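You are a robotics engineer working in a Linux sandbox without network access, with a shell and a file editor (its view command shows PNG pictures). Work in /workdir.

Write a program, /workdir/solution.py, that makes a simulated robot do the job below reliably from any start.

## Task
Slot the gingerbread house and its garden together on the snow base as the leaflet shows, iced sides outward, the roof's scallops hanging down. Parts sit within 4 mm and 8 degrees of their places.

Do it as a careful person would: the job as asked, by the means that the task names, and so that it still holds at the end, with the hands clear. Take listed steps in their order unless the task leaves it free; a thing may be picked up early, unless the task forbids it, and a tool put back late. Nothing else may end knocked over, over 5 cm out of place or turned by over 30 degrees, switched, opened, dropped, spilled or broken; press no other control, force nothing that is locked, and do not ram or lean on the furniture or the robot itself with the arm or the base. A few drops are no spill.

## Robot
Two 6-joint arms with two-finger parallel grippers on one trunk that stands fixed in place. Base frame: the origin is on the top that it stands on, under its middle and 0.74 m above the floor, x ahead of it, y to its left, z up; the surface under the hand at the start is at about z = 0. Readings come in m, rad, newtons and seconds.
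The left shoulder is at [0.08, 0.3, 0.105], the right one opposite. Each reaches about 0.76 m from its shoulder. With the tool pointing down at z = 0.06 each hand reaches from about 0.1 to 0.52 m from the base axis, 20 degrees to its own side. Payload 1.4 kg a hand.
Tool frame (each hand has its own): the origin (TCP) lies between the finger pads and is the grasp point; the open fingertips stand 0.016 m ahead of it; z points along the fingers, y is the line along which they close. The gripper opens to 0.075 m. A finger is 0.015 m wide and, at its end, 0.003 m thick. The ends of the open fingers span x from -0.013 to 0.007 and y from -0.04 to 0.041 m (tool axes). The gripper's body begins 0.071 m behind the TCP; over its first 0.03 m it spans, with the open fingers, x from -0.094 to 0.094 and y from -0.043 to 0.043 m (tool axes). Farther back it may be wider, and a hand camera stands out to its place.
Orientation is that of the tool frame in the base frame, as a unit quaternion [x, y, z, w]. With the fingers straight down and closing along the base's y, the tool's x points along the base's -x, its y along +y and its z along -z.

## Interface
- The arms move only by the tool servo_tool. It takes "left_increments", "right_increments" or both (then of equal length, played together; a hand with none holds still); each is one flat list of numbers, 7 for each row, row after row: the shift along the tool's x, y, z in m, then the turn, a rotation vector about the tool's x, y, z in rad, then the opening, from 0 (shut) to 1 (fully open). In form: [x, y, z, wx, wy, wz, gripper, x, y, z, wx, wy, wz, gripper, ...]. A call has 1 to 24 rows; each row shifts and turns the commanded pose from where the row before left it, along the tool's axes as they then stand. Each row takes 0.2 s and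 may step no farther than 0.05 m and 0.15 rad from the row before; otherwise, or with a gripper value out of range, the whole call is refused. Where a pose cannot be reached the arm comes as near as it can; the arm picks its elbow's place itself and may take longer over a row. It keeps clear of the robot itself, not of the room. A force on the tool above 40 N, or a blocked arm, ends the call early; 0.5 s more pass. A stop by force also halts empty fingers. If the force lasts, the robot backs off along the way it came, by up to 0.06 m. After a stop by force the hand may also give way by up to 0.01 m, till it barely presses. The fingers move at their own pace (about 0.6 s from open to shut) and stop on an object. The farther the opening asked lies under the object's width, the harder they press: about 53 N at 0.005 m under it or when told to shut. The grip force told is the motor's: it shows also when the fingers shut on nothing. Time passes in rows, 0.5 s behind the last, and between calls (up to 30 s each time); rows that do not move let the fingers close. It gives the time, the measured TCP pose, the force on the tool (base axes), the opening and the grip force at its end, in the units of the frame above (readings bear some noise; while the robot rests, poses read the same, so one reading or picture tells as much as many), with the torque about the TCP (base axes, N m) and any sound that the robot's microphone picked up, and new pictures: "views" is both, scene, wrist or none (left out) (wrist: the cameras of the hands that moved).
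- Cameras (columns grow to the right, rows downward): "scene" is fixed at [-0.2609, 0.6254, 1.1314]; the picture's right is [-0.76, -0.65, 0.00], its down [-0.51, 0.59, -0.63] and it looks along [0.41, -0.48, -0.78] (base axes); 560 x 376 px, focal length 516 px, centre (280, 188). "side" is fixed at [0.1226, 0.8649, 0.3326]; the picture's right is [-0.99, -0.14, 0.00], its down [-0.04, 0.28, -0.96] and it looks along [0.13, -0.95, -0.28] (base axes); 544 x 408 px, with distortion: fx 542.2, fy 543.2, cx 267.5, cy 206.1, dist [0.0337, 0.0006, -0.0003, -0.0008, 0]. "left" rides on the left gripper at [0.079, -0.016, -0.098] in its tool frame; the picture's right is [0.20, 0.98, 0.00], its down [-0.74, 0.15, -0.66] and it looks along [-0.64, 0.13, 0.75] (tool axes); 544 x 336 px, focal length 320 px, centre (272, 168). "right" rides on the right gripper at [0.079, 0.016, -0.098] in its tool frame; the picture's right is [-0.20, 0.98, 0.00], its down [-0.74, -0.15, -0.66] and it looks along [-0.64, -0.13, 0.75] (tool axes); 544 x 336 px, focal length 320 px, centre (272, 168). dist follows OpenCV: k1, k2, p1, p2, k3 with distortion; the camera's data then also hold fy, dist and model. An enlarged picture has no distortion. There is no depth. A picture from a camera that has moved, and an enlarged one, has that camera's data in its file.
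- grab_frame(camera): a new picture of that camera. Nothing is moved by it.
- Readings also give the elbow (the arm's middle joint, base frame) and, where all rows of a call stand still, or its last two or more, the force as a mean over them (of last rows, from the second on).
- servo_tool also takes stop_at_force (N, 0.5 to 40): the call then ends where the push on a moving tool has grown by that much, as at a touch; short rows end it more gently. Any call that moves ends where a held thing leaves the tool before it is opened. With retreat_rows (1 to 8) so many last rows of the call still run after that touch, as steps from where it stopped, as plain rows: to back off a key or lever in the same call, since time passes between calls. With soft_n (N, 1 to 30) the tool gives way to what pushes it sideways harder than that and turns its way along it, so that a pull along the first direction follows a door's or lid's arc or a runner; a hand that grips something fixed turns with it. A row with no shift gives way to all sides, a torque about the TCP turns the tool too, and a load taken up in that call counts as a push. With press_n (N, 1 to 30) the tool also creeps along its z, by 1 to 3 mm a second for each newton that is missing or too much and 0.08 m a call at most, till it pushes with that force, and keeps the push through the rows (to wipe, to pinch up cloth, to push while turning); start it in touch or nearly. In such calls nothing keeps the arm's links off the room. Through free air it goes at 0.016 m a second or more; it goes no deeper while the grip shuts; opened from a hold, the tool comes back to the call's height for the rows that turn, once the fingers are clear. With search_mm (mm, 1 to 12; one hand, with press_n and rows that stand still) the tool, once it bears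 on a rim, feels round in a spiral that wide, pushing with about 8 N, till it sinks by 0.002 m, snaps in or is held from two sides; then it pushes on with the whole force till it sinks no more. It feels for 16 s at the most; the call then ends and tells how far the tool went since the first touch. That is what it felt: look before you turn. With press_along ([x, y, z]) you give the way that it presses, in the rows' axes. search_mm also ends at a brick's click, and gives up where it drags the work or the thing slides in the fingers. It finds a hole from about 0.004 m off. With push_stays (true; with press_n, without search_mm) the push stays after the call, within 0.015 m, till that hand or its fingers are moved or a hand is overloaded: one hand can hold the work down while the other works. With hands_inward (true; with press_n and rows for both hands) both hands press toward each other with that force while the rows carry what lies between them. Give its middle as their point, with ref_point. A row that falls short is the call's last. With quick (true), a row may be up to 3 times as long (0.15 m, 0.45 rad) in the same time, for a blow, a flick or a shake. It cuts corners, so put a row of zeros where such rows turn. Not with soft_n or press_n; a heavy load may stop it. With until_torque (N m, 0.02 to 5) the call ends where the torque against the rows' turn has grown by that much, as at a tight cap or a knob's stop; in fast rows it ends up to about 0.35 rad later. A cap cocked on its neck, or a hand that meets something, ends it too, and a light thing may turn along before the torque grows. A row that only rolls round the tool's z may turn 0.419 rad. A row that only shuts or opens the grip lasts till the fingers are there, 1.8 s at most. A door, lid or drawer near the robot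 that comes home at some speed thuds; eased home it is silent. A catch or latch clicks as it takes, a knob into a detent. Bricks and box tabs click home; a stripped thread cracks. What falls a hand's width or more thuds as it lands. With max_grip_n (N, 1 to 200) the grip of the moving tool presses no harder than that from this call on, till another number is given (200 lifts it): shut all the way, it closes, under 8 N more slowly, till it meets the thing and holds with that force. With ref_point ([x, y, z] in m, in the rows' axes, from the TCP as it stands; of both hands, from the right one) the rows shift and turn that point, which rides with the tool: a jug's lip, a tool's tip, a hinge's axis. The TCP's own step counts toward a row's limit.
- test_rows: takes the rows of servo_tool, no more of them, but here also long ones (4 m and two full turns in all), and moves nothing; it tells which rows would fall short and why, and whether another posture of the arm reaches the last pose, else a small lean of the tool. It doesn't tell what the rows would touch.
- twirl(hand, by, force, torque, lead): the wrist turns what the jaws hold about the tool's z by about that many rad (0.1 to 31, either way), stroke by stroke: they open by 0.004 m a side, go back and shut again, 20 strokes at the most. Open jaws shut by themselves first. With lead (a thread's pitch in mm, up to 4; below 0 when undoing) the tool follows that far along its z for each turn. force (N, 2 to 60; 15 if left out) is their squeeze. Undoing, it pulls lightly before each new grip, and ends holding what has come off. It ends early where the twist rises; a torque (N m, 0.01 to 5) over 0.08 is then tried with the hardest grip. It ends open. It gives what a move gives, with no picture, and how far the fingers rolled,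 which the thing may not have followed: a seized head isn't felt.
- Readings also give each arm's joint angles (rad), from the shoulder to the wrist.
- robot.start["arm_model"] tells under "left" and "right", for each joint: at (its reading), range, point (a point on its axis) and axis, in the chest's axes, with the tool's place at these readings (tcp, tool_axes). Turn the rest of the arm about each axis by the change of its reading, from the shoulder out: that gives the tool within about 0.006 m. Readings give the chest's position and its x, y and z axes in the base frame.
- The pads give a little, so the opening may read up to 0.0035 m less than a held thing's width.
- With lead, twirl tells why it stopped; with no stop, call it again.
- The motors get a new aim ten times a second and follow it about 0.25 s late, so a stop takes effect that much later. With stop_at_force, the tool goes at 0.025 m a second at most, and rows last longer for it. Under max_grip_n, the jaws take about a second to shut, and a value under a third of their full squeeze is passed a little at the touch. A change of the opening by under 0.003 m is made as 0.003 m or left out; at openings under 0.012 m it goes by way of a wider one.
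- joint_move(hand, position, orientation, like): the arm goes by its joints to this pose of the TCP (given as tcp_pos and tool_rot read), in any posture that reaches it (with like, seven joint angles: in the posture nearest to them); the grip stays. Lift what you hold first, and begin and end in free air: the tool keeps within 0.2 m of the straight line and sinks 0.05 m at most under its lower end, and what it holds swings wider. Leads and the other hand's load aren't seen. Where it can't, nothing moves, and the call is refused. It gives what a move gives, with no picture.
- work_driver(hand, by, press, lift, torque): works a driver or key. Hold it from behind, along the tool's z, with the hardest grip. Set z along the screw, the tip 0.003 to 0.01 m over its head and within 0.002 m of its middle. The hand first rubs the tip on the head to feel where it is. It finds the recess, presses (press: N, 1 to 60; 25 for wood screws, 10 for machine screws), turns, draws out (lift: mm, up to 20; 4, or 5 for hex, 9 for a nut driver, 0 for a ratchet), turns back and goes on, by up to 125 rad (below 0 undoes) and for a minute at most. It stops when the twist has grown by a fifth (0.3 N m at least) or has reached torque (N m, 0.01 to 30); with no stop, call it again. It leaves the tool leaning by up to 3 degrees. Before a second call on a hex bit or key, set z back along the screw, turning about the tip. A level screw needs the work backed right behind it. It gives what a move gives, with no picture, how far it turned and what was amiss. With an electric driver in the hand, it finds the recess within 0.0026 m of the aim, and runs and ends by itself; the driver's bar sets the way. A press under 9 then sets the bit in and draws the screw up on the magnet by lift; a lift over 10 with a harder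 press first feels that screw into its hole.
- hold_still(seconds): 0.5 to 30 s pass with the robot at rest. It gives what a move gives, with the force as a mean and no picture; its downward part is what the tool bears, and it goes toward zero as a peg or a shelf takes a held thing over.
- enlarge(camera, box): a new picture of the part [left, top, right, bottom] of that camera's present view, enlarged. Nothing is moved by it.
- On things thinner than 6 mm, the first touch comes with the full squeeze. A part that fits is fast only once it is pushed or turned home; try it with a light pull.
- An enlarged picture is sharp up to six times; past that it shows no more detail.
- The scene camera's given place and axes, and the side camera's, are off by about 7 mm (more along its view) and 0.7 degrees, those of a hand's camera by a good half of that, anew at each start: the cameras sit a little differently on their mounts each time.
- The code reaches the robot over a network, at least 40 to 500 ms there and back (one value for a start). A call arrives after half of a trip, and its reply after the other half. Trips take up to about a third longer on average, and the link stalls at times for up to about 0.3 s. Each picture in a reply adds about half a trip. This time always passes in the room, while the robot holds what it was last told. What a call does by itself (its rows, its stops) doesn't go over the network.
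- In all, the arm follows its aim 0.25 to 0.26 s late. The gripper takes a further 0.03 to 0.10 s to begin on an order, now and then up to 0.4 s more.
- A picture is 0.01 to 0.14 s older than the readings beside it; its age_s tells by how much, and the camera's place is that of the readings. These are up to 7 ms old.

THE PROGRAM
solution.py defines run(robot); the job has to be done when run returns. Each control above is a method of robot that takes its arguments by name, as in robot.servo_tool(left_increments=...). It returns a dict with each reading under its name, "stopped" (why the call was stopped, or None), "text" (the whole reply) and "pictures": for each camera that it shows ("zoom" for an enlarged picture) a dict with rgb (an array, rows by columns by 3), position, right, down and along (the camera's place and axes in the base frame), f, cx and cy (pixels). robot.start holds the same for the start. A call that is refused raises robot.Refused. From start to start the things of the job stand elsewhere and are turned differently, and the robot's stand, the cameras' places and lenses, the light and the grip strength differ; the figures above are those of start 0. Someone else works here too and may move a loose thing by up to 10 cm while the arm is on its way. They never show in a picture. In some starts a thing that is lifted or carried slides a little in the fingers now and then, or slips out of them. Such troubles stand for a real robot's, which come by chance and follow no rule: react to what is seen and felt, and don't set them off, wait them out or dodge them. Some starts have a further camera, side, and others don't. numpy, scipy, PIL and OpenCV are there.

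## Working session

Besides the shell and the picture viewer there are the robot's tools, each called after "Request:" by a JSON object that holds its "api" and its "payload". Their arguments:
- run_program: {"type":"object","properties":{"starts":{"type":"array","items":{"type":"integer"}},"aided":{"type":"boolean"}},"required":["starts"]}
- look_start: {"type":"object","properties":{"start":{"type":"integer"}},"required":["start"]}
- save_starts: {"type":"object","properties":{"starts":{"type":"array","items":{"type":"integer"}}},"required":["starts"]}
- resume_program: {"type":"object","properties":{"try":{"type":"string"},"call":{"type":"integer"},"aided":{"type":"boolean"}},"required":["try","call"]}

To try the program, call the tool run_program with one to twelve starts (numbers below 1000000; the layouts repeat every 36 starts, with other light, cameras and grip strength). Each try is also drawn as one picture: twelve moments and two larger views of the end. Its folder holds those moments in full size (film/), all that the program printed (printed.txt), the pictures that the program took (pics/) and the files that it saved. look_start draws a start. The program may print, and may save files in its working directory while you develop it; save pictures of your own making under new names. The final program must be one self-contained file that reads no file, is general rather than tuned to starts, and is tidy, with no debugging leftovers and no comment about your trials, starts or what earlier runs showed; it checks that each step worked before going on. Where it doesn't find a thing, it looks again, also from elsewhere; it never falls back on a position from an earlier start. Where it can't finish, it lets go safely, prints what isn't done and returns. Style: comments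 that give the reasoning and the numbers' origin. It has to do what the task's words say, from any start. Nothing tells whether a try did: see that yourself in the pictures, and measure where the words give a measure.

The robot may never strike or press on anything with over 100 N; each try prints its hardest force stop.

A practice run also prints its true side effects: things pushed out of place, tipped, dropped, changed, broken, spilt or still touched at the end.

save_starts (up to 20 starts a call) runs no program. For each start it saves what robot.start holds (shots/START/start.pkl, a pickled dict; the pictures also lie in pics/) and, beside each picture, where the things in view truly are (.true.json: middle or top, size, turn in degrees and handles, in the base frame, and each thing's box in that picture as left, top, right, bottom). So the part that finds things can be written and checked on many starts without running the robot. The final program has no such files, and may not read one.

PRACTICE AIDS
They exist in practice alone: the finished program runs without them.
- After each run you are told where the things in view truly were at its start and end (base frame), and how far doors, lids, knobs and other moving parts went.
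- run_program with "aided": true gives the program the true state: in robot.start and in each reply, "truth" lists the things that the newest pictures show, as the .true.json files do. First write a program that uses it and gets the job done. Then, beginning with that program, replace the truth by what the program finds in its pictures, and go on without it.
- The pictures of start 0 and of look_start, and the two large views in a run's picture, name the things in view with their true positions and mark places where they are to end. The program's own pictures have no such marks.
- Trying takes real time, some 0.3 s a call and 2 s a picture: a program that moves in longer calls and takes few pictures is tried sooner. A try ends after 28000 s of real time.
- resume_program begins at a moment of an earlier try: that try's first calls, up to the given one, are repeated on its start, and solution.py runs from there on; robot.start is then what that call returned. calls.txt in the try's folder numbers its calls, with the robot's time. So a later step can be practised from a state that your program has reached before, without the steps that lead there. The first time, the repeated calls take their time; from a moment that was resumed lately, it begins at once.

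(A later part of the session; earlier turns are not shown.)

```bash
cd /workdir/dev; cat arm.py
```

```text
from model import *
from contextlib import contextmanager, suppress
#--
# ---------------------------------------------------------------------------------------------------------------
# The robot's body, as balls (x, y, z, radius in mm) that were sized from its outline in pictures.
# ---------------------------------------------------------------------------------------------------------------
LINK_BALLS = np.array([(0, 0, 0, -60, 55), (0, 10, 0, 0, 55)] + [(1, 0, 0, z, 45) for z in (50, 105, 160, 215)]
                      + [(2, 0, 0, 0, 58), (2, 45, 0, 50, 52)] + [(2, x, 0, 60, 42) for x in (100, 150, 200)]
                      + [(3, 0, 0, 0, 48), (3, 35, 0, -30, 45), (3, 68, 0, -74, 44), (4, 0, 0, 0, 44)])


def gripper_balls(hand, opening):
    """The gripper in the tool's frame. The fingers are points on their skin, no farther apart than a part is thick."""
    balls = [(x, y, -83, 25) for x in (-78, -45, -12) for y in (-23, 0, 23)] + [(-44, 0, -135, 36), (-82, 0, -106, 19)]
    balls += [(89, -18 * SIDE[hand], -107, 25)] + [(x, -0.2 * x * SIDE[hand], x / 5 - 130, 14) for x in (0, 20, 40, 60)]
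    for z in (16, 11, 5, -2, -10, -19, -29, -40, -52, -64):
        x0, x1, y0, y1 = (np.interp(z, FINGER[:, 0], FINGER[:, k]) for k in range(1, 5))
        for x in np.linspace(x0, x1, int((x1 - x0) / 13) + 2):
            for y in (y0, np.interp(x, (x0, x1), (0.6 * y1, y1))):
                balls += [(x, side * (y + opening * 500), z, 0) for side in (1, -1)]
    return np.array(balls, float) / 1000


def gripper_shape(opening):
    """What the gripper hides in a picture."""
    shape = Shape().box(-97, 10, -50, 50, -100, -64, 'unknown').box(-75, -13, -31, 31, -165, -100, 'unknown')
    for side, finger_shape in FINGERS.items():
        for quad in finger_shape.quads:
            shape.face(quad * 1000 + (0, side * opening * 500, 0), 'unknown')
    return shape.done()


LINK_SHAPES = {1: Shape().box(-35, 35, -38, 38, -40, 290, 'unknown').done(),
               2: Shape().box(-40, 250, -35, 35, 0, 95, 'unknown').done(),
               3: Shape().box(-38, 90, -38, 38, -105, 38, 'unknown').done(),
               6: Shape().box(82, 108, -30, 30, -130, -104, 'unknown').box(-15, 85, -18, 18, -135, -115, 'unknown').done()}


class Stopped(Exception):
    """A move or a step did not go as planned."""


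class NoWay(Stopped):
    """A move was not begun, since there is no room for it."""


class Arm:
    """Moves one arm by its joints and knows where its tool truly is.

    The readings miss the true pose by several degrees. Offsets of the joints, their flex under the arm's weight, their
    play, and offsets of the base and the tool explain that to about 0.4 mm; every picture refines these numbers."""

    # A joint comes to rest this far (rad) short of its command, give or take 0.003, and farther for each N m that it bears.
    FRICTION, DRAG = np.array([(7, 6.3, 16.5, 12.5, 12.5, 11), (0, 1.9, 0, 5.5, 0, 0)]) / 1000
    PLAY = 0.003
    # Rows: joint offset (rad), flex (rad per N m), play (rad), base, tool, and the tool's rest in this posture (m, rad).
    GUESS = np.array([[0] * 6, [0, 0.7, 0, 6, 15, 0], [-3, -0.6, -0.4, -0.6, -1, -0.7], [0] * 6, [0] * 6, [0] * 6]) / 1000
    DOUBT = np.array([[20, 25, 25, 50, 50, 35], [0, 1, 1, 5, 12, 0], [1, 0.5, 0.5, 0.5, 0.8, 0.8],
                      [12, 12, 5, 15, 15, 15], [1, 1, 1, 6, 6, 6], [0.5, 0.5, 0.5, 2.5, 2.5, 2.5]]) / 1000
    SCATTER = np.diag([0.0003] * 3 + [0.0013] * 3) ** 2
    # Link, mass (kg) and its place: rough figures, since flex is learnt per N m of them.
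    MASSES = ((1, 1.3, (0, 0, 0.132)), (2, 1.0, (0.12, 0, 0.05)), (3, 0.85, (0, 0, -0.06)), (5, 0.75, (-0.005, 0, -0.07)))

    def __init__(self, robot, hand):
        self.robot, self.hand, self.stand = robot, hand, np.eye(4)
        self.errors, self.covariance = self.GUESS.copy(), np.diag(self.DOUBT.ravel() ** 2)
        self.eye, self.lens = camera_mount(hand), robot.start['pictures'][hand]
        self.heading, self.play = np.zeros(6), np.zeros(6)
        self.grip, self.q, self.partner = 1.0, None, None
        self.held = self.seat = None  # the part in the hand, and its pose in the tool's frame
        self.read(robot.start)
        self.command, self.order, self.run_up = self.measured, self.q, np.array([0, 0, 0, 12, 24, 17]) / 1000
        self.body = Thing(hand, gripper_shape(self.opening), self.tool(), rough=True)

    def read(self, reply):
        """The joint angles are told in steps of 0.1 degrees; the places of tool and elbow (0.1 mm) refine them."""
        hand = self.hand
        q = np.delete(reply[hand + '_joint angles'], 2)
        self.measured = pose(Rot.from_quat(reply[hand + '_tool_rot']).as_matrix(), reply[hand + '_tcp_pos'])
        frames = links(hand, q)
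        axes, origins = joint_axes(hand, frames), frames[:, :3, 3]
        J = np.vstack([np.cross(axes, origins[6] - origins[:6]).T * 8, axes.T,
                       np.cross(axes, origins[2] - origins[:6]).T * (8, 8, 0, 0, 0, 0), np.eye(6)])
        miss = np.r_[(self.measured[:3, 3] - origins[6]) * 8, twist(self.measured @ inv(frames[6]))[3:],
                     (reply[hand + '_elbow'] - origins[2]) * 8, np.zeros(6)]
        q = q + np.linalg.lstsq(J, miss, rcond=None)[0]
        if self.q is not None:
            self.play = np.clip(self.play + (q - self.q) / self.PLAY, -1, 1)
        self.q, self.opening, self.force = q, reply[hand + '_opening'], np.array(reply[hand + '_wrist_force'])
        self.squeeze = reply[hand + '_finger_force']

    def weight_torques(self, q):
        frames = links(self.hand, q)
        axes, torques = joint_axes(self.hand, frames), np.zeros(6)
        for link, mass, place in self.MASSES:
            lever = move(frames[link], place) - frames[:link + 1, :3, 3]
            torques[:link + 1] += 9.81 * mass * (axes[:link + 1, 1] * lever[:, 0] - axes[:link + 1, 0] * lever[:, 1])
        return torques

    def friction(self, q):
        return self.FRICTION + self.DRAG * np.abs(self.weight_torques(q))

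    def frames(self, q):
        """The true frames of joints and tool in the kit's frame, good enough for planning."""
        offset, flex, play, base, tool, local = self.errors
        frames = self.stand @ screw(base) @ links(self.hand, q + offset + flex * self.weight_torques(self.q))
        frames[..., 6, :, :] = frames[..., 6, :, :] @ screw(tool + local)
        return frames

    def tool(self, errors=None):
        """The tool's true pose now."""
        offset, flex, play, base, tool, local = self.errors if errors is None else errors
        true = self.q + offset + flex * self.weight_torques(self.q) + play * self.play
        return self.stand @ screw(base) @ links(self.hand, true)[6] @ screw(tool + local)

    def joints(self, T):
        """The readings at which the tool is truly at T, leaving the play aside."""
        offset, flex, play, base, tool, local = self.errors
        q = inverse_kinematics(self.hand, inv(self.stand @ screw(base)) @ T @ inv(screw(tool + local))) - offset
        return q - flex * self.weight_torques(q if q.ndim == 1 and np.isfinite(q).all() else self.q)

    def withdrawn(self, T, distance):
        """The tool drawn straight back from T. Where the wrist would near its stop, the tool leans outward as it goes."""
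        T = T @ shift(np.multiply.outer(distance, (0, 0, -1)))
        q = self.joints(T)
        lean = 0.75 * np.clip(np.nan_to_num(q[..., 3], nan=np.pi) - HIGH[3] + 0.2, 0, 0.4)
        azimuth = turn(2, -SIDE[self.hand] * q[..., 0])
        return about(T[..., :3, 3], azimuth @ turn(1, -lean) @ inv(azimuth)) @ T

    def doubt(self):
        """The covariance of the tool's pose, and how that pose depends on the errors."""
        back = inv(self.tool())
        H = np.array([twist(back @ self.tool(self.errors + step.reshape(6, 6))) for step in np.eye(36) * 1e-5]).T / 1e-5
        return H @ self.covariance @ H.T + self.SCATTER, H

    def learn(self, T, covariance):
        """Takes in the tool's pose as a fit found it, which began from tool() and doubt()."""
        before, H = self.doubt()
        gain = self.covariance @ H.T @ np.linalg.inv(before)
        self.errors = self.errors + (gain @ twist(inv(self.tool()) @ T)).reshape(6, 6)
        self.covariance = self.covariance - gain @ (before - covariance) @ gain.T

    def forget(self):
        """What was left over in the last posture tells nothing of the next; the rest may have drifted a little."""
        self.errors[5] = self.covariance[30:] = self.covariance[:, 30:] = 0
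        self.covariance += np.diag((self.DOUBT * np.c_[[0.004] * 5 + [1]]).ravel() ** 2)

    def balls(self, q, opening, sway=0.0):
        """Middles and radii of the balls that make up the arm at these joint angles, with room for the hand to `sway` (rad)."""
        frames, gripper = self.frames(q), gripper_balls(self.hand, opening)
        gripper[:, 3] -= sway * np.minimum(gripper[:, 2], 0)
        frame = frames[..., LINK_BALLS[:, 0], :, :]
        arm = (frame[..., :3, :3] @ LINK_BALLS[:, 1:4, None])[..., 0] / 1000 + frame[..., :3, 3]
        return np.concatenate([arm, move(frames[..., 6, :, :], gripper[:, :3])], -2), np.r_[LINK_BALLS[:, 4] / 1000, gripper[:, 3]]

    def load(self):
        """Points on what the hand holds, in the tool's frame."""
        return move(self.seat, SKINS[self.held.name]) if self.held else None

    def send(self, commands):
        """Plays commanded joint angles, one a row. The robot rounds increments to 4 places, so that is done here too."""
        if np.isnan(commands).any():
            raise NoWay('out of reach')
        rows = []
        for q in commands:
            target = links(self.hand, np.clip(q, LOW + 0.01, HIGH - 0.01))[6]
            step = twist(inv(self.command) @ target)
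            for T in between(self.command, target, int(max(np.linalg.norm(step[:3]) / 0.048, np.linalg.norm(step[3:]) / 0.145)) + 1):
                row = twist(inv(self.command) @ T).round(4)
                self.command = self.command @ screw(row)
                rows.append([*row, self.grip])
        self.order = np.array(commands[-1])
        self.play_rows(rows)

    def play_rows(self, rows):
        for k in range(0, len(rows), 24):
            reply = self.robot.servo_tool(**{self.hand + '_increments': np.ravel(rows[k:k + 24]).tolist()})
            self.hear(reply)
            if reply['stopped'] or 'out of reach' in reply['text']:
                self.command, self.order = self.measured, self.q
                self.relax()
                raise Stopped(reply['stopped'] or 'out of reach')

    def hear(self, reply):
        """Both arms take in every reply, since the idle one creeps."""
        self.read(reply)
        self.partner.read(reply)

    def follow(self, path):
        """Leads the joints along a path, each command ahead of its joint by the friction."""
        commands, last, friction = [], self.q, self.friction(path[-1])
        if np.abs(path[-1] - last).max() > 0.25:
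            self.forget()
        for q in path:
            self.heading = np.where(np.abs(q - last) > 0.0003, np.sign(q - last), self.heading)
            self.play = np.clip(self.play + (q - last) / self.PLAY, -1, 1)
            commands.append(q + friction * self.heading)
            last = q
        self.q = last
        self.send(commands)

    def slide(self, T, step=0.004):
        """Moves the tool on a straight line, by about `step` a row."""
        way = twist(inv(self.tool()) @ T)
        count = int(max(np.linalg.norm(way[:3]), 0.15 * np.linalg.norm(way[3:])) / step) + 1
        self.trace(between(self.tool(), T, count))

    def trace(self, poses):
        path = np.array([self.joints(T) for T in poses])
        if slack(path).min() < 0:
            raise NoWay('out of reach')
        way = np.diff(np.vstack([self.q + self.errors[2] * self.play, path]), axis=0)
        play, steps = self.play, []
        for q, step in zip(path, way):
            play = np.where(np.abs(step) > 0.0015, np.sign(step), play)
            steps.append(q - self.errors[2] * play)
        self.follow(steps)

    def settle(self, T, point, within=0.001, tries=6):
        """Nudges the joints till `point` (in the tool's frame) and the tool's axes are where T puts them.
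        A joint that is right is left slack; one that sticks gets a little more each time."""
        extra = np.zeros(6)
        for k in range(tries + 1):
            miss = twist(inv(self.tool() @ shift(point)) @ T @ shift(point))
            error = self.joints(T) - self.q - self.errors[2] * self.play
            if k == tries or (np.linalg.norm(miss[:3]) < within and np.linalg.norm(miss[3:]) < 8 * within):
                return miss
            way = np.sign(error) * (np.abs(error) > 0.0012)
            before = self.q
            self.send([self.q + (error - self.errors[2] * (way - self.play) + way * (self.friction(self.q) + extra)) * np.abs(way)])
            extra = np.where((way * (self.q - before) < 0.6 * np.abs(error)) & (way != 0), extra + 0.002, 0)

    def wrist_plan(self, T, points):
        """For `points` (in the tool's frame) to come where T puts them: the turns of the shoulder and the three wrist
        joints, how far each of those moves the points sideways, and the sideways miss if only the shoulder turns."""
        frames, now = self.frames(self.q), move(self.tool(), points)
        J = np.cross(joint_axes(self.hand, frames)[:, None], now - frames[:6, None, :3, 3])[[1, 3, 4, 5]]
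        miss = move(T, points) - now
        A, b = (np.concatenate([x[..., :2].reshape(*x.shape[:-2], -1), 5 * x[..., 2].mean(-1)[..., None]], -1) for x in (J, miss))
        turns = np.linalg.solve(A @ A.T + 1e-4 * np.eye(4), A @ b)
        left = (miss - J[0] * miss[:, 2].mean() / J[0, :, 2].mean())[:, :2]
        return turns, np.abs(turns) * np.linalg.norm(J[..., :2], axis=2).max(1), np.linalg.norm(left, axis=1).max()

    def align(self, T, points, within, tries=10):
        """Aims the points at their places below. A joint can't take a small step, as it jumps once it breaks free.
        So the wrist joints that are off are drawn back and run up to their mark anew, while all others keep still."""
        for _ in range(tries):
            turns, effects, miss = self.wrist_plan(T, points)
            if miss < within:
                return
            joints = 3 + np.nonzero(effects[1:] >= min(0.6 * within, effects[1:].max()))[0]
            marks = (self.q + self.errors[2] * (self.play - 1))[joints] + turns[joints - 2]
            rows = np.tile(self.order, (5, 1))
            rows[:, joints] = marks + np.outer((0, 0, 1, 1, 0), self.run_up[joints]) - np.outer((1, 1, 0, 0, 0), 0.032)
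            self.send(rows)
            self.play[joints] = 1
            self.run_up[joints] = np.clip(self.run_up[joints] + 0.4 * (marks - self.q[joints]), 0.005, 0.03)

    def dip(self, depth, point):
        """Lowers a point of the tool (raises it, for a depth below 0) by the shoulder alone, which leaves the aim as it is."""
        frames = self.frames(self.q)
        lever = -np.cross(joint_axes(self.hand, frames)[1], move(frames[6], point) - frames[1, :3, 3])[2]
        rows = np.tile(self.order, (6, 1))
        rows[:, 1] = self.q[1] + (0.021 if depth > 0 else -0.027) + depth / lever * np.linspace(-0.25, 1, 6)
        self.send(rows)

    def relax(self):
        """Lets the joints go slack where they are. Close to itself the robot cuts rows short, at times without telling,
        and all later rows then lie off by as much. An order by pose, not by increments, puts that right."""
        here = links(self.hand, self.q)[6]
        with suppress(self.robot.Refused):
            self.hear(self.robot.joint_move(hand=self.hand, position=here[:3, 3].tolist(), like=np.insert(self.q, 2, 0).tolist(),
                                            orientation=Rot.from_matrix(here[:3, :3]).as_quat().tolist()))
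            self.command, self.order = here, self.q

    def open_to(self, width):
        self.grip = min(1.0, width / 0.075)
        self.send([self.q] * 3)

    def pinch(self, width, squeeze):
        """Closes to about `squeeze` under a thing's width and returns the force. The full grip would break gingerbread,
        and so may the first touch under max_grip_n. The fingers act as a spring of 5 N a mm. They go by whole mm from
        where they are, and squeeze hard if they stall short of what is asked, so no more than the width is asked for."""
        wanted = (width - squeeze) * 1000
        if wanted > 12:
            # An order of 2 mm is made as 3 mm, which leaves the last mm for the squeeze.
            self.open_to((wanted + 3) / 1000)
            if self.opening * 1000 > wanted + 2.3 and self.squeeze < 1:
                self.open_to(self.opening - 0.0021)
        else:
            # At the narrow end they go by 2 mm, so the order is rounded down. A second row eases it, too little to move them.
            start = self.opening * 1000
            aim = 2 * (start + round(wanted / 2 - start))
            asked = (aim + 0.5, min(aim + 1.35, width * 1000 + 0.3))
            self.grip = asked[1] / 75
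            # A row that stands still would wait for the fingers.
            self.play_rows([[0, 0, z, 0, 0, 0, mm / 75] for z, mm in zip((0.0002, -0.0002), asked)])
        return self.squeeze
```

Request:
{"api": "run_program", "payload": {"starts": [3,13,14,15,17,18]}}

```text
start 3: the program ran to its end; ended at 2253 s after 1255 calls; force stops 0; side effects: none; picture: runs/061_start3/film.png
truly, at the start (base frame, m): gingerbread side wall middle [0.24, 0.3, 0.047], turned -90.0 degrees; gingerbread side wall middle [0.31, 0.3, 0.047], turned -90.0 degrees; gingerbread door gable middle [0.4, -0.15, 0.071], turned -90.0 degrees; gingerbread window gable middle [0.475, -0.15, 0.071], turned -90.0 degrees; gingerbread roof panel middle [0.39, 0.3, 0.045], turned -90.0 degrees; gingerbread roof panel middle [0.465, 0.3, 0.045], turned -90.0 degrees; gingerbread ridge strip middle [0.3, 0.442, 0.026], turned -90.0 degrees; gingerbread chimney middle [0.368, -0.173, 0.027], turned 64.0 degrees; gumdrop middle [0.331, -0.242, 0.02], turned 91.0 degrees; peppermint stick middle [0.385, -0.295, 0.042], turned -90.0 degrees; gingerbread fence middle [0.24, -0.105, 0.03], turned -90.0 degrees; gumdrop middle [0.295, -0.331, 0.02], turned -34.0 degrees; peppermint stick middle [0.455, -0.295, 0.042], turned -90.0 degrees; gingerbread fence middle [0.24, -0.195, 0.03], turned -90.0 degrees; gingerbread fir tree middle [0.32, -0.105, 0.05], turned -90.0 degrees; gingerbread man middle [0.32, -0.19, 0.047], turned -90.0 degrees
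truly, at the end (base frame, m): gingerbread side wall middle [0.395, 0.121, 0.052], turned -180.0 degrees; gingerbread side wall middle [0.395, 0.03, 0.052], turned 0.0 degrees; gingerbread door gable middle [0.342, 0.076, 0.086], turned -90.0 degrees; gingerbread window gable middle [0.446, 0.076, 0.086], turned 90.0 degrees; gingerbread roof panel middle [0.394, 0.117, 0.106], turned -180.0 degrees; gingerbread roof panel middle [0.394, 0.035, 0.106], turned 0.0 degrees; gingerbread ridge strip middle [0.395, 0.076, 0.14], turned -90.0 degrees; gingerbread chimney middle [0.394, 0.076, 0.159], turned 0.0 degrees; gumdrop middle [0.426, 0.076, 0.152], turned 101.0 degrees; peppermint stick middle [0.301, 0.1, 0.047], turned -15.0 degrees; gingerbread fence middle [0.238, 0.135, 0.035], turned -90.0 degrees; gumdrop middle [0.364, 0.076, 0.152], turned 118.0 degrees; peppermint stick middle [0.293, 0.057, 0.049], turned 131.0 degrees; gingerbread fence middle [0.237, 0.015, 0.035], turned -90.0 degrees; gingerbread fir tree middle [0.287, 0.147, 0.055], turned -90.0 degrees; gingerbread man middle [0.287, 0.002, 0.052], turned -90.0 degrees
chimney: the chimney is not where it should be
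right stick: no free way
right stick: the stick is not where it should be
right stick: no part was found that a hand can take there
right stick: no part was found that a hand can take there
right stick: no part was found that a hand can take there
Not done: right stick

start 13: the program ran to its end; ended at 2102 s after 1158 calls; force stops 0; side effects: none; picture: runs/061_start13/film.png
truly, at the start (base frame, m): gingerbread side wall middle [0.24, 0.25, 0.047], turned -90.0 degrees; gingerbread side wall middle [0.31, 0.25, 0.047], turned -90.0 degrees; gingerbread door gable middle [0.4, -0.2, 0.071], turned -90.0 degrees; gingerbread window gable middle [0.475, -0.2, 0.071], turned -90.0 degrees; gingerbread roof panel middle [0.39, 0.25, 0.045], turned -90.0 degrees; gingerbread roof panel middle [0.465, 0.25, 0.045], turned -90.0 degrees; gingerbread ridge strip middle [0.3, 0.392, 0.026], turned -90.0 degrees; gingerbread chimney middle [0.179, -0.217, 0.01], turned 176.0 degrees; gumdrop middle [0.303, -0.301, 0.02], turned 26.0 degrees; peppermint stick middle [0.385, -0.345, 0.042], turned -90.0 degrees; gingerbread fence middle [0.24, -0.155, 0.03], turned -90.0 degrees; gumdrop middle [0.489, -0.304, 0.02], turned 13.0 degrees; peppermint stick middle [0.455, -0.345, 0.042], turned -90.0 degrees; gingerbread fence middle [0.24, -0.245, 0.03], turned -90.0 degrees; gingerbread fir tree middle [0.32, -0.155, 0.05], turned -90.0 degrees; gingerbread man middle [0.32, -0.24, 0.047], turned -90.0 degrees
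truly, at the end (base frame, m): gingerbread side wall middle [0.394, -0.019, 0.052], turned 0.0 degrees; gingerbread side wall middle [0.394, 0.071, 0.052], turned -180.0 degrees; gingerbread door gable middle [0.342, 0.026, 0.086], turned -90.0 degrees; gingerbread window gable middle [0.446, 0.026, 0.086], turned 90.0 degrees; gingerbread roof panel middle [0.394, 0.067, 0.106], turned -180.0 degrees; gingerbread roof panel middle [0.394, -0.015, 0.106], turned 0.0 degrees; gingerbread ridge strip middle [0.394, 0.027, 0.14], turned -90.0 degrees; gingerbread chimney middle [0.394, 0.027, 0.159], turned -89.0 degrees; gumdrop middle [0.425, 0.027, 0.152], turned -73.0 degrees; peppermint stick middle [0.302, 0.051, 0.047], turned -27.0 degrees; gingerbread fence middle [0.238, 0.085, 0.035], turned -90.0 degrees; gumdrop middle [0.363, 0.027, 0.152], turned 65.0 degrees; peppermint stick middle [0.302, -0.001, 0.047], turned -179.0 degrees; gingerbread fence middle [0.238, -0.036, 0.035], turned -90.0 degrees; gingerbread fir tree middle [0.288, 0.096, 0.055], turned -90.0 degrees; gingerbread man middle [0.288, -0.048, 0.052], turned -90.0 degrees
chimney: the hand is held up
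chimney: the hand is held up
chimney: the hand is held up
The house and its garden stand.

start 14: the program ran to its end; ended at 2072 s after 1196 calls; force stops 0; side effects: none; picture: runs/061_start14/film.png
truly, at the start (base frame, m): gingerbread side wall middle [0.24, 0.25, 0.047], turned -90.0 degrees; gingerbread side wall middle [0.31, 0.25, 0.047], turned -90.0 degrees; gingerbread door gable middle [0.4, -0.2, 0.071], turned -90.0 degrees; gingerbread window gable middle [0.475, -0.2, 0.071], turned -90.0 degrees; gingerbread roof panel middle [0.39, 0.25, 0.045], turned -90.0 degrees; gingerbread roof panel middle [0.465, 0.25, 0.045], turned -90.0 degrees; gingerbread ridge strip middle [0.3, 0.392, 0.026], turned -90.0 degrees; gingerbread chimney middle [0.177, -0.143, 0.01], turned -9.0 degrees; gumdrop middle [0.282, -0.368, 0.02], turned 0.0 degrees; peppermint stick middle [0.385, -0.345, 0.042], turned -90.0 degrees; gingerbread fence middle [0.24, -0.155, 0.03], turned -90.0 degrees; gumdrop middle [0.441, -0.404, 0.011], turned 103.0 degrees; peppermint stick middle [0.455, -0.345, 0.042], turned -90.0 degrees; gingerbread fence middle [0.24, -0.245, 0.03], turned -90.0 degrees; gingerbread fir tree middle [0.32, -0.155, 0.05], turned -90.0 degrees; gingerbread man middle [0.32, -0.24, 0.047], turned -90.0 degrees
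truly, at the end (base frame, m): gingerbread side wall middle [0.394, -0.02, 0.052], turned 0.0 degrees; gingerbread side wall middle [0.394, 0.07, 0.052], turned 180.0 degrees; gingerbread door gable middle [0.342, 0.026, 0.086], turned -90.0 degrees; gingerbread window gable middle [0.446, 0.026, 0.086], turned 90.0 degrees; gingerbread roof panel middle [0.394, 0.067, 0.106], turned 180.0 degrees; gingerbread roof panel middle [0.394, -0.015, 0.106], turned 0.0 degrees; gingerbread ridge strip middle [0.394, 0.025, 0.14], turned -90.0 degrees; gingerbread chimney middle [0.395, 0.025, 0.159], turned -180.0 degrees; gumdrop middle [0.426, 0.025, 0.152], turned 121.0 degrees; peppermint stick middle [0.302, 0.051, 0.047], turned 1.0 degrees; gingerbread fence middle [0.238, -0.035, 0.035], turned -90.0 degrees; gumdrop middle [0.363, 0.026, 0.152], turned -54.0 degrees; peppermint stick middle [0.302, -0.001, 0.047], turned 179.0 degrees; gingerbread fence middle [0.238, 0.084, 0.035], turned -89.0 degrees; gingerbread fir tree middle [0.287, 0.098, 0.055], turned -90.0 degrees; gingerbread man middle [0.288, -0.047, 0.052], turned -90.0 degrees
back gumdrop: the gumdrop is not where it should be
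right fence: no free way
right fence: out of reach
right fence: out of reach
right fence: no free way
right fence: out of reach
The house and its garden stand.

start 15: the program ran to its end; ended at 2194 s after 1189 calls; force stops 0; side effects: none; picture: runs/061_start15/film.png
truly, at the start (base frame, m): gingerbread side wall middle [0.24, 0.25, 0.047], turned -90.0 degrees; gingerbread side wall middle [0.31, 0.25, 0.047], turned -90.0 degrees; gingerbread door gable middle [0.4, -0.2, 0.071], turned -90.0 degrees; gingerbread window gable middle [0.475, -0.2, 0.071], turned -90.0 degrees; gingerbread roof panel middle [0.39, 0.25, 0.045], turned -90.0 degrees; gingerbread roof panel middle [0.465, 0.25, 0.045], turned -90.0 degrees; gingerbread ridge strip middle [0.3, 0.392, 0.026], turned -90.0 degrees; gingerbread chimney middle [0.494, -0.345, 0.027], turned 92.0 degrees; gumdrop middle [0.439, -0.216, 0.02], turned -56.0 degrees; peppermint stick middle [0.385, -0.345, 0.042], turned -90.0 degrees; gingerbread fence middle [0.24, -0.155, 0.03], turned -90.0 degrees; gumdrop middle [0.37, -0.271, 0.02], turned 167.0 degrees; peppermint stick middle [0.455, -0.345, 0.042], turned -90.0 degrees; gingerbread fence middle [0.24, -0.245, 0.03], turned -90.0 degrees; gingerbread fir tree middle [0.32, -0.155, 0.05], turned -90.0 degrees; gingerbread man middle [0.32, -0.24, 0.047], turned -90.0 degrees
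truly, at the end (base frame, m): gingerbread side wall middle [0.395, -0.019, 0.052], turned 0.0 degrees; gingerbread side wall middle [0.395, 0.071, 0.052], turned -180.0 degrees; gingerbread door gable middle [0.343, 0.026, 0.086], turned -90.0 degrees; gingerbread window gable middle [0.447, 0.026, 0.086], turned 90.0 degrees; gingerbread roof panel middle [0.394, 0.067, 0.106], turned -180.0 degrees; gingerbread roof panel middle [0.395, -0.015, 0.106], turned 0.0 degrees; gingerbread ridge strip middle [0.396, 0.027, 0.14], turned -90.0 degrees; gingerbread chimney middle [0.396, 0.027, 0.159], turned 180.0 degrees; gumdrop middle [0.427, 0.027, 0.152], turned 118.0 degrees; peppermint stick middle [0.385, -0.345, 0.042], turned -90.0 degrees; gingerbread fence middle [0.238, 0.084, 0.035], turned -90.0 degrees; gumdrop middle [0.365, 0.027, 0.152], turned 91.0 degrees; peppermint stick middle [0.302, 0.051, 0.047], turned -31.0 degrees; gingerbread fence middle [0.238, -0.035, 0.035], turned -90.0 degrees; gingerbread fir tree middle [0.287, 0.096, 0.055], turned -90.0 degrees; gingerbread man middle [0.288, -0.048, 0.052], turned -90.0 degrees
left stick: the stick is not where it should be
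right stick: no part was found that a hand can take there
right fence: out of reach
right stick: no part was found that a hand can take there
right stick: no part was found that a hand can take there
right stick: no part was found that a hand can take there
Not done: right stick

start 17: the program ran to its end; ended at 2054 s after 1153 calls; force stops 0; side effects: none; picture: runs/061_start17/film.png
truly, at the start (base frame, m): gingerbread side wall middle [0.24, 0.3, 0.047], turned -90.0 degrees; gingerbread side wall middle [0.31, 0.3, 0.047], turned -90.0 degrees; gingerbread door gable middle [0.4, -0.15, 0.071], turned -90.0 degrees; gingerbread window gable middle [0.475, -0.15, 0.071], turned -90.0 degrees; gingerbread roof panel middle [0.39, 0.3, 0.045], turned -90.0 degrees; gingerbread roof panel middle [0.465, 0.3, 0.045], turned -90.0 degrees; gingerbread ridge strip middle [0.3, 0.442, 0.026], turned -90.0 degrees; gingerbread chimney middle [0.396, -0.339, 0.027], turned -163.0 degrees; gumdrop middle [0.498, -0.283, 0.02], turned -23.0 degrees; peppermint stick middle [0.385, -0.295, 0.042], turned -90.0 degrees; gingerbread fence middle [0.24, -0.105, 0.03], turned -90.0 degrees; gumdrop middle [0.361, -0.086, 0.02], turned -42.0 degrees; peppermint stick middle [0.455, -0.295, 0.042], turned -90.0 degrees; gingerbread fence middle [0.24, -0.195, 0.03], turned -90.0 degrees; gingerbread fir tree middle [0.32, -0.105, 0.05], turned -90.0 degrees; gingerbread man middle [0.32, -0.19, 0.047], turned -90.0 degrees
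truly, at the end (base frame, m): gingerbread side wall middle [0.395, 0.03, 0.052], turned 0.0 degrees; gingerbread side wall middle [0.395, 0.121, 0.052], turned 180.0 degrees; gingerbread door gable middle [0.343, 0.076, 0.086], turned -90.0 degrees; gingerbread window gable middle [0.447, 0.076, 0.086], turned 90.0 degrees; gingerbread roof panel middle [0.393, 0.117, 0.106], turned 180.0 degrees; gingerbread roof panel middle [0.393, 0.035, 0.106], turned 0.0 degrees; gingerbread ridge strip middle [0.396, 0.075, 0.14], turned -90.0 degrees; gingerbread chimney middle [0.396, 0.076, 0.159], turned -180.0 degrees; gumdrop middle [0.365, 0.075, 0.152], turned 120.0 degrees; peppermint stick middle [0.302, 0.049, 0.047], turned -180.0 degrees; gingerbread fence middle [0.238, 0.014, 0.035], turned -90.0 degrees; gumdrop middle [0.427, 0.075, 0.152], turned 90.0 degrees; peppermint stick middle [0.301, 0.1, 0.047], turned -164.0 degrees; gingerbread fence middle [0.238, 0.134, 0.035], turned -90.0 degrees; gingerbread fir tree middle [0.288, 0.147, 0.055], turned -90.0 degrees; gingerbread man middle [0.288, 0.002, 0.052], turned -90.0 degrees
back gumdrop: the gumdrop is not where it should be
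The house and its garden stand.

start 18: the program ran to its end; ended at 1566 s after 1038 calls; force stops 0; side effects: gb stick0 is still touched; picture: runs/061_start18/film.png
truly, at the start (base frame, m): gingerbread side wall middle [0.24, 0.25, 0.047], turned -90.0 degrees; gingerbread side wall middle [0.31, 0.25, 0.047], turned -90.0 degrees; gingerbread door gable middle [0.4, -0.2, 0.071], turned -90.0 degrees; gingerbread window gable middle [0.475, -0.2, 0.071], turned -90.0 degrees; gingerbread roof panel middle [0.39, 0.25, 0.045], turned -90.0 degrees; gingerbread roof panel middle [0.465, 0.25, 0.045], turned -90.0 degrees; gingerbread ridge strip middle [0.3, 0.392, 0.026], turned -90.0 degrees; gingerbread chimney middle [0.439, -0.426, 0.01], turned -6.0 degrees; gumdrop middle [0.195, -0.351, 0.008], turned 83.0 degrees; peppermint stick middle [0.385, -0.345, 0.042], turned -90.0 degrees; gingerbread fence middle [0.24, -0.155, 0.03], turned -90.0 degrees; gumdrop middle [0.523, -0.306, 0.008], turned 101.0 degrees; peppermint stick middle [0.455, -0.345, 0.042], turned -90.0 degrees; gingerbread fence middle [0.24, -0.245, 0.03], turned -90.0 degrees; gingerbread fir tree middle [0.32, -0.155, 0.05], turned -90.0 degrees; gingerbread man middle [0.32, -0.24, 0.047], turned -90.0 degrees
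truly, at the end (base frame, m): gingerbread side wall middle [0.395, -0.019, 0.052], turned 0.0 degrees; gingerbread side wall middle [0.395, 0.071, 0.052], turned 180.0 degrees; gingerbread door gable middle [0.342, 0.026, 0.086], turned -90.0 degrees; gingerbread window gable middle [0.447, 0.026, 0.086], turned 90.0 degrees; gingerbread roof panel middle [0.395, 0.067, 0.106], turned 180.0 degrees; gingerbread roof panel middle [0.394, -0.015, 0.106], turned 0.0 degrees; gingerbread ridge strip middle [0.394, 0.026, 0.14], turned -90.0 degrees; gingerbread chimney middle [0.394, 0.026, 0.159], turned 90.0 degrees; gumdrop middle [0.195, -0.351, 0.008], turned 83.0 degrees; peppermint stick middle [0.384, -0.345, 0.057], turned 135.0 degrees; gingerbread fence middle [0.24, -0.155, 0.03], turned -90.0 degrees; gumdrop middle [0.523, -0.306, 0.008], turned 101.0 degrees; peppermint stick middle [0.455, -0.345, 0.042], turned -90.0 degrees; gingerbread fence middle [0.24, -0.245, 0.03], turned -90.0 degrees; gingerbread fir tree middle [0.32, -0.155, 0.05], turned -90.0 degrees; gingerbread man middle [0.32, -0.24, 0.047], turned -90.0 degrees
back gumdrop: no part was found that a hand can take there
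front gumdrop: no part was found that a hand can take there
CAP
```

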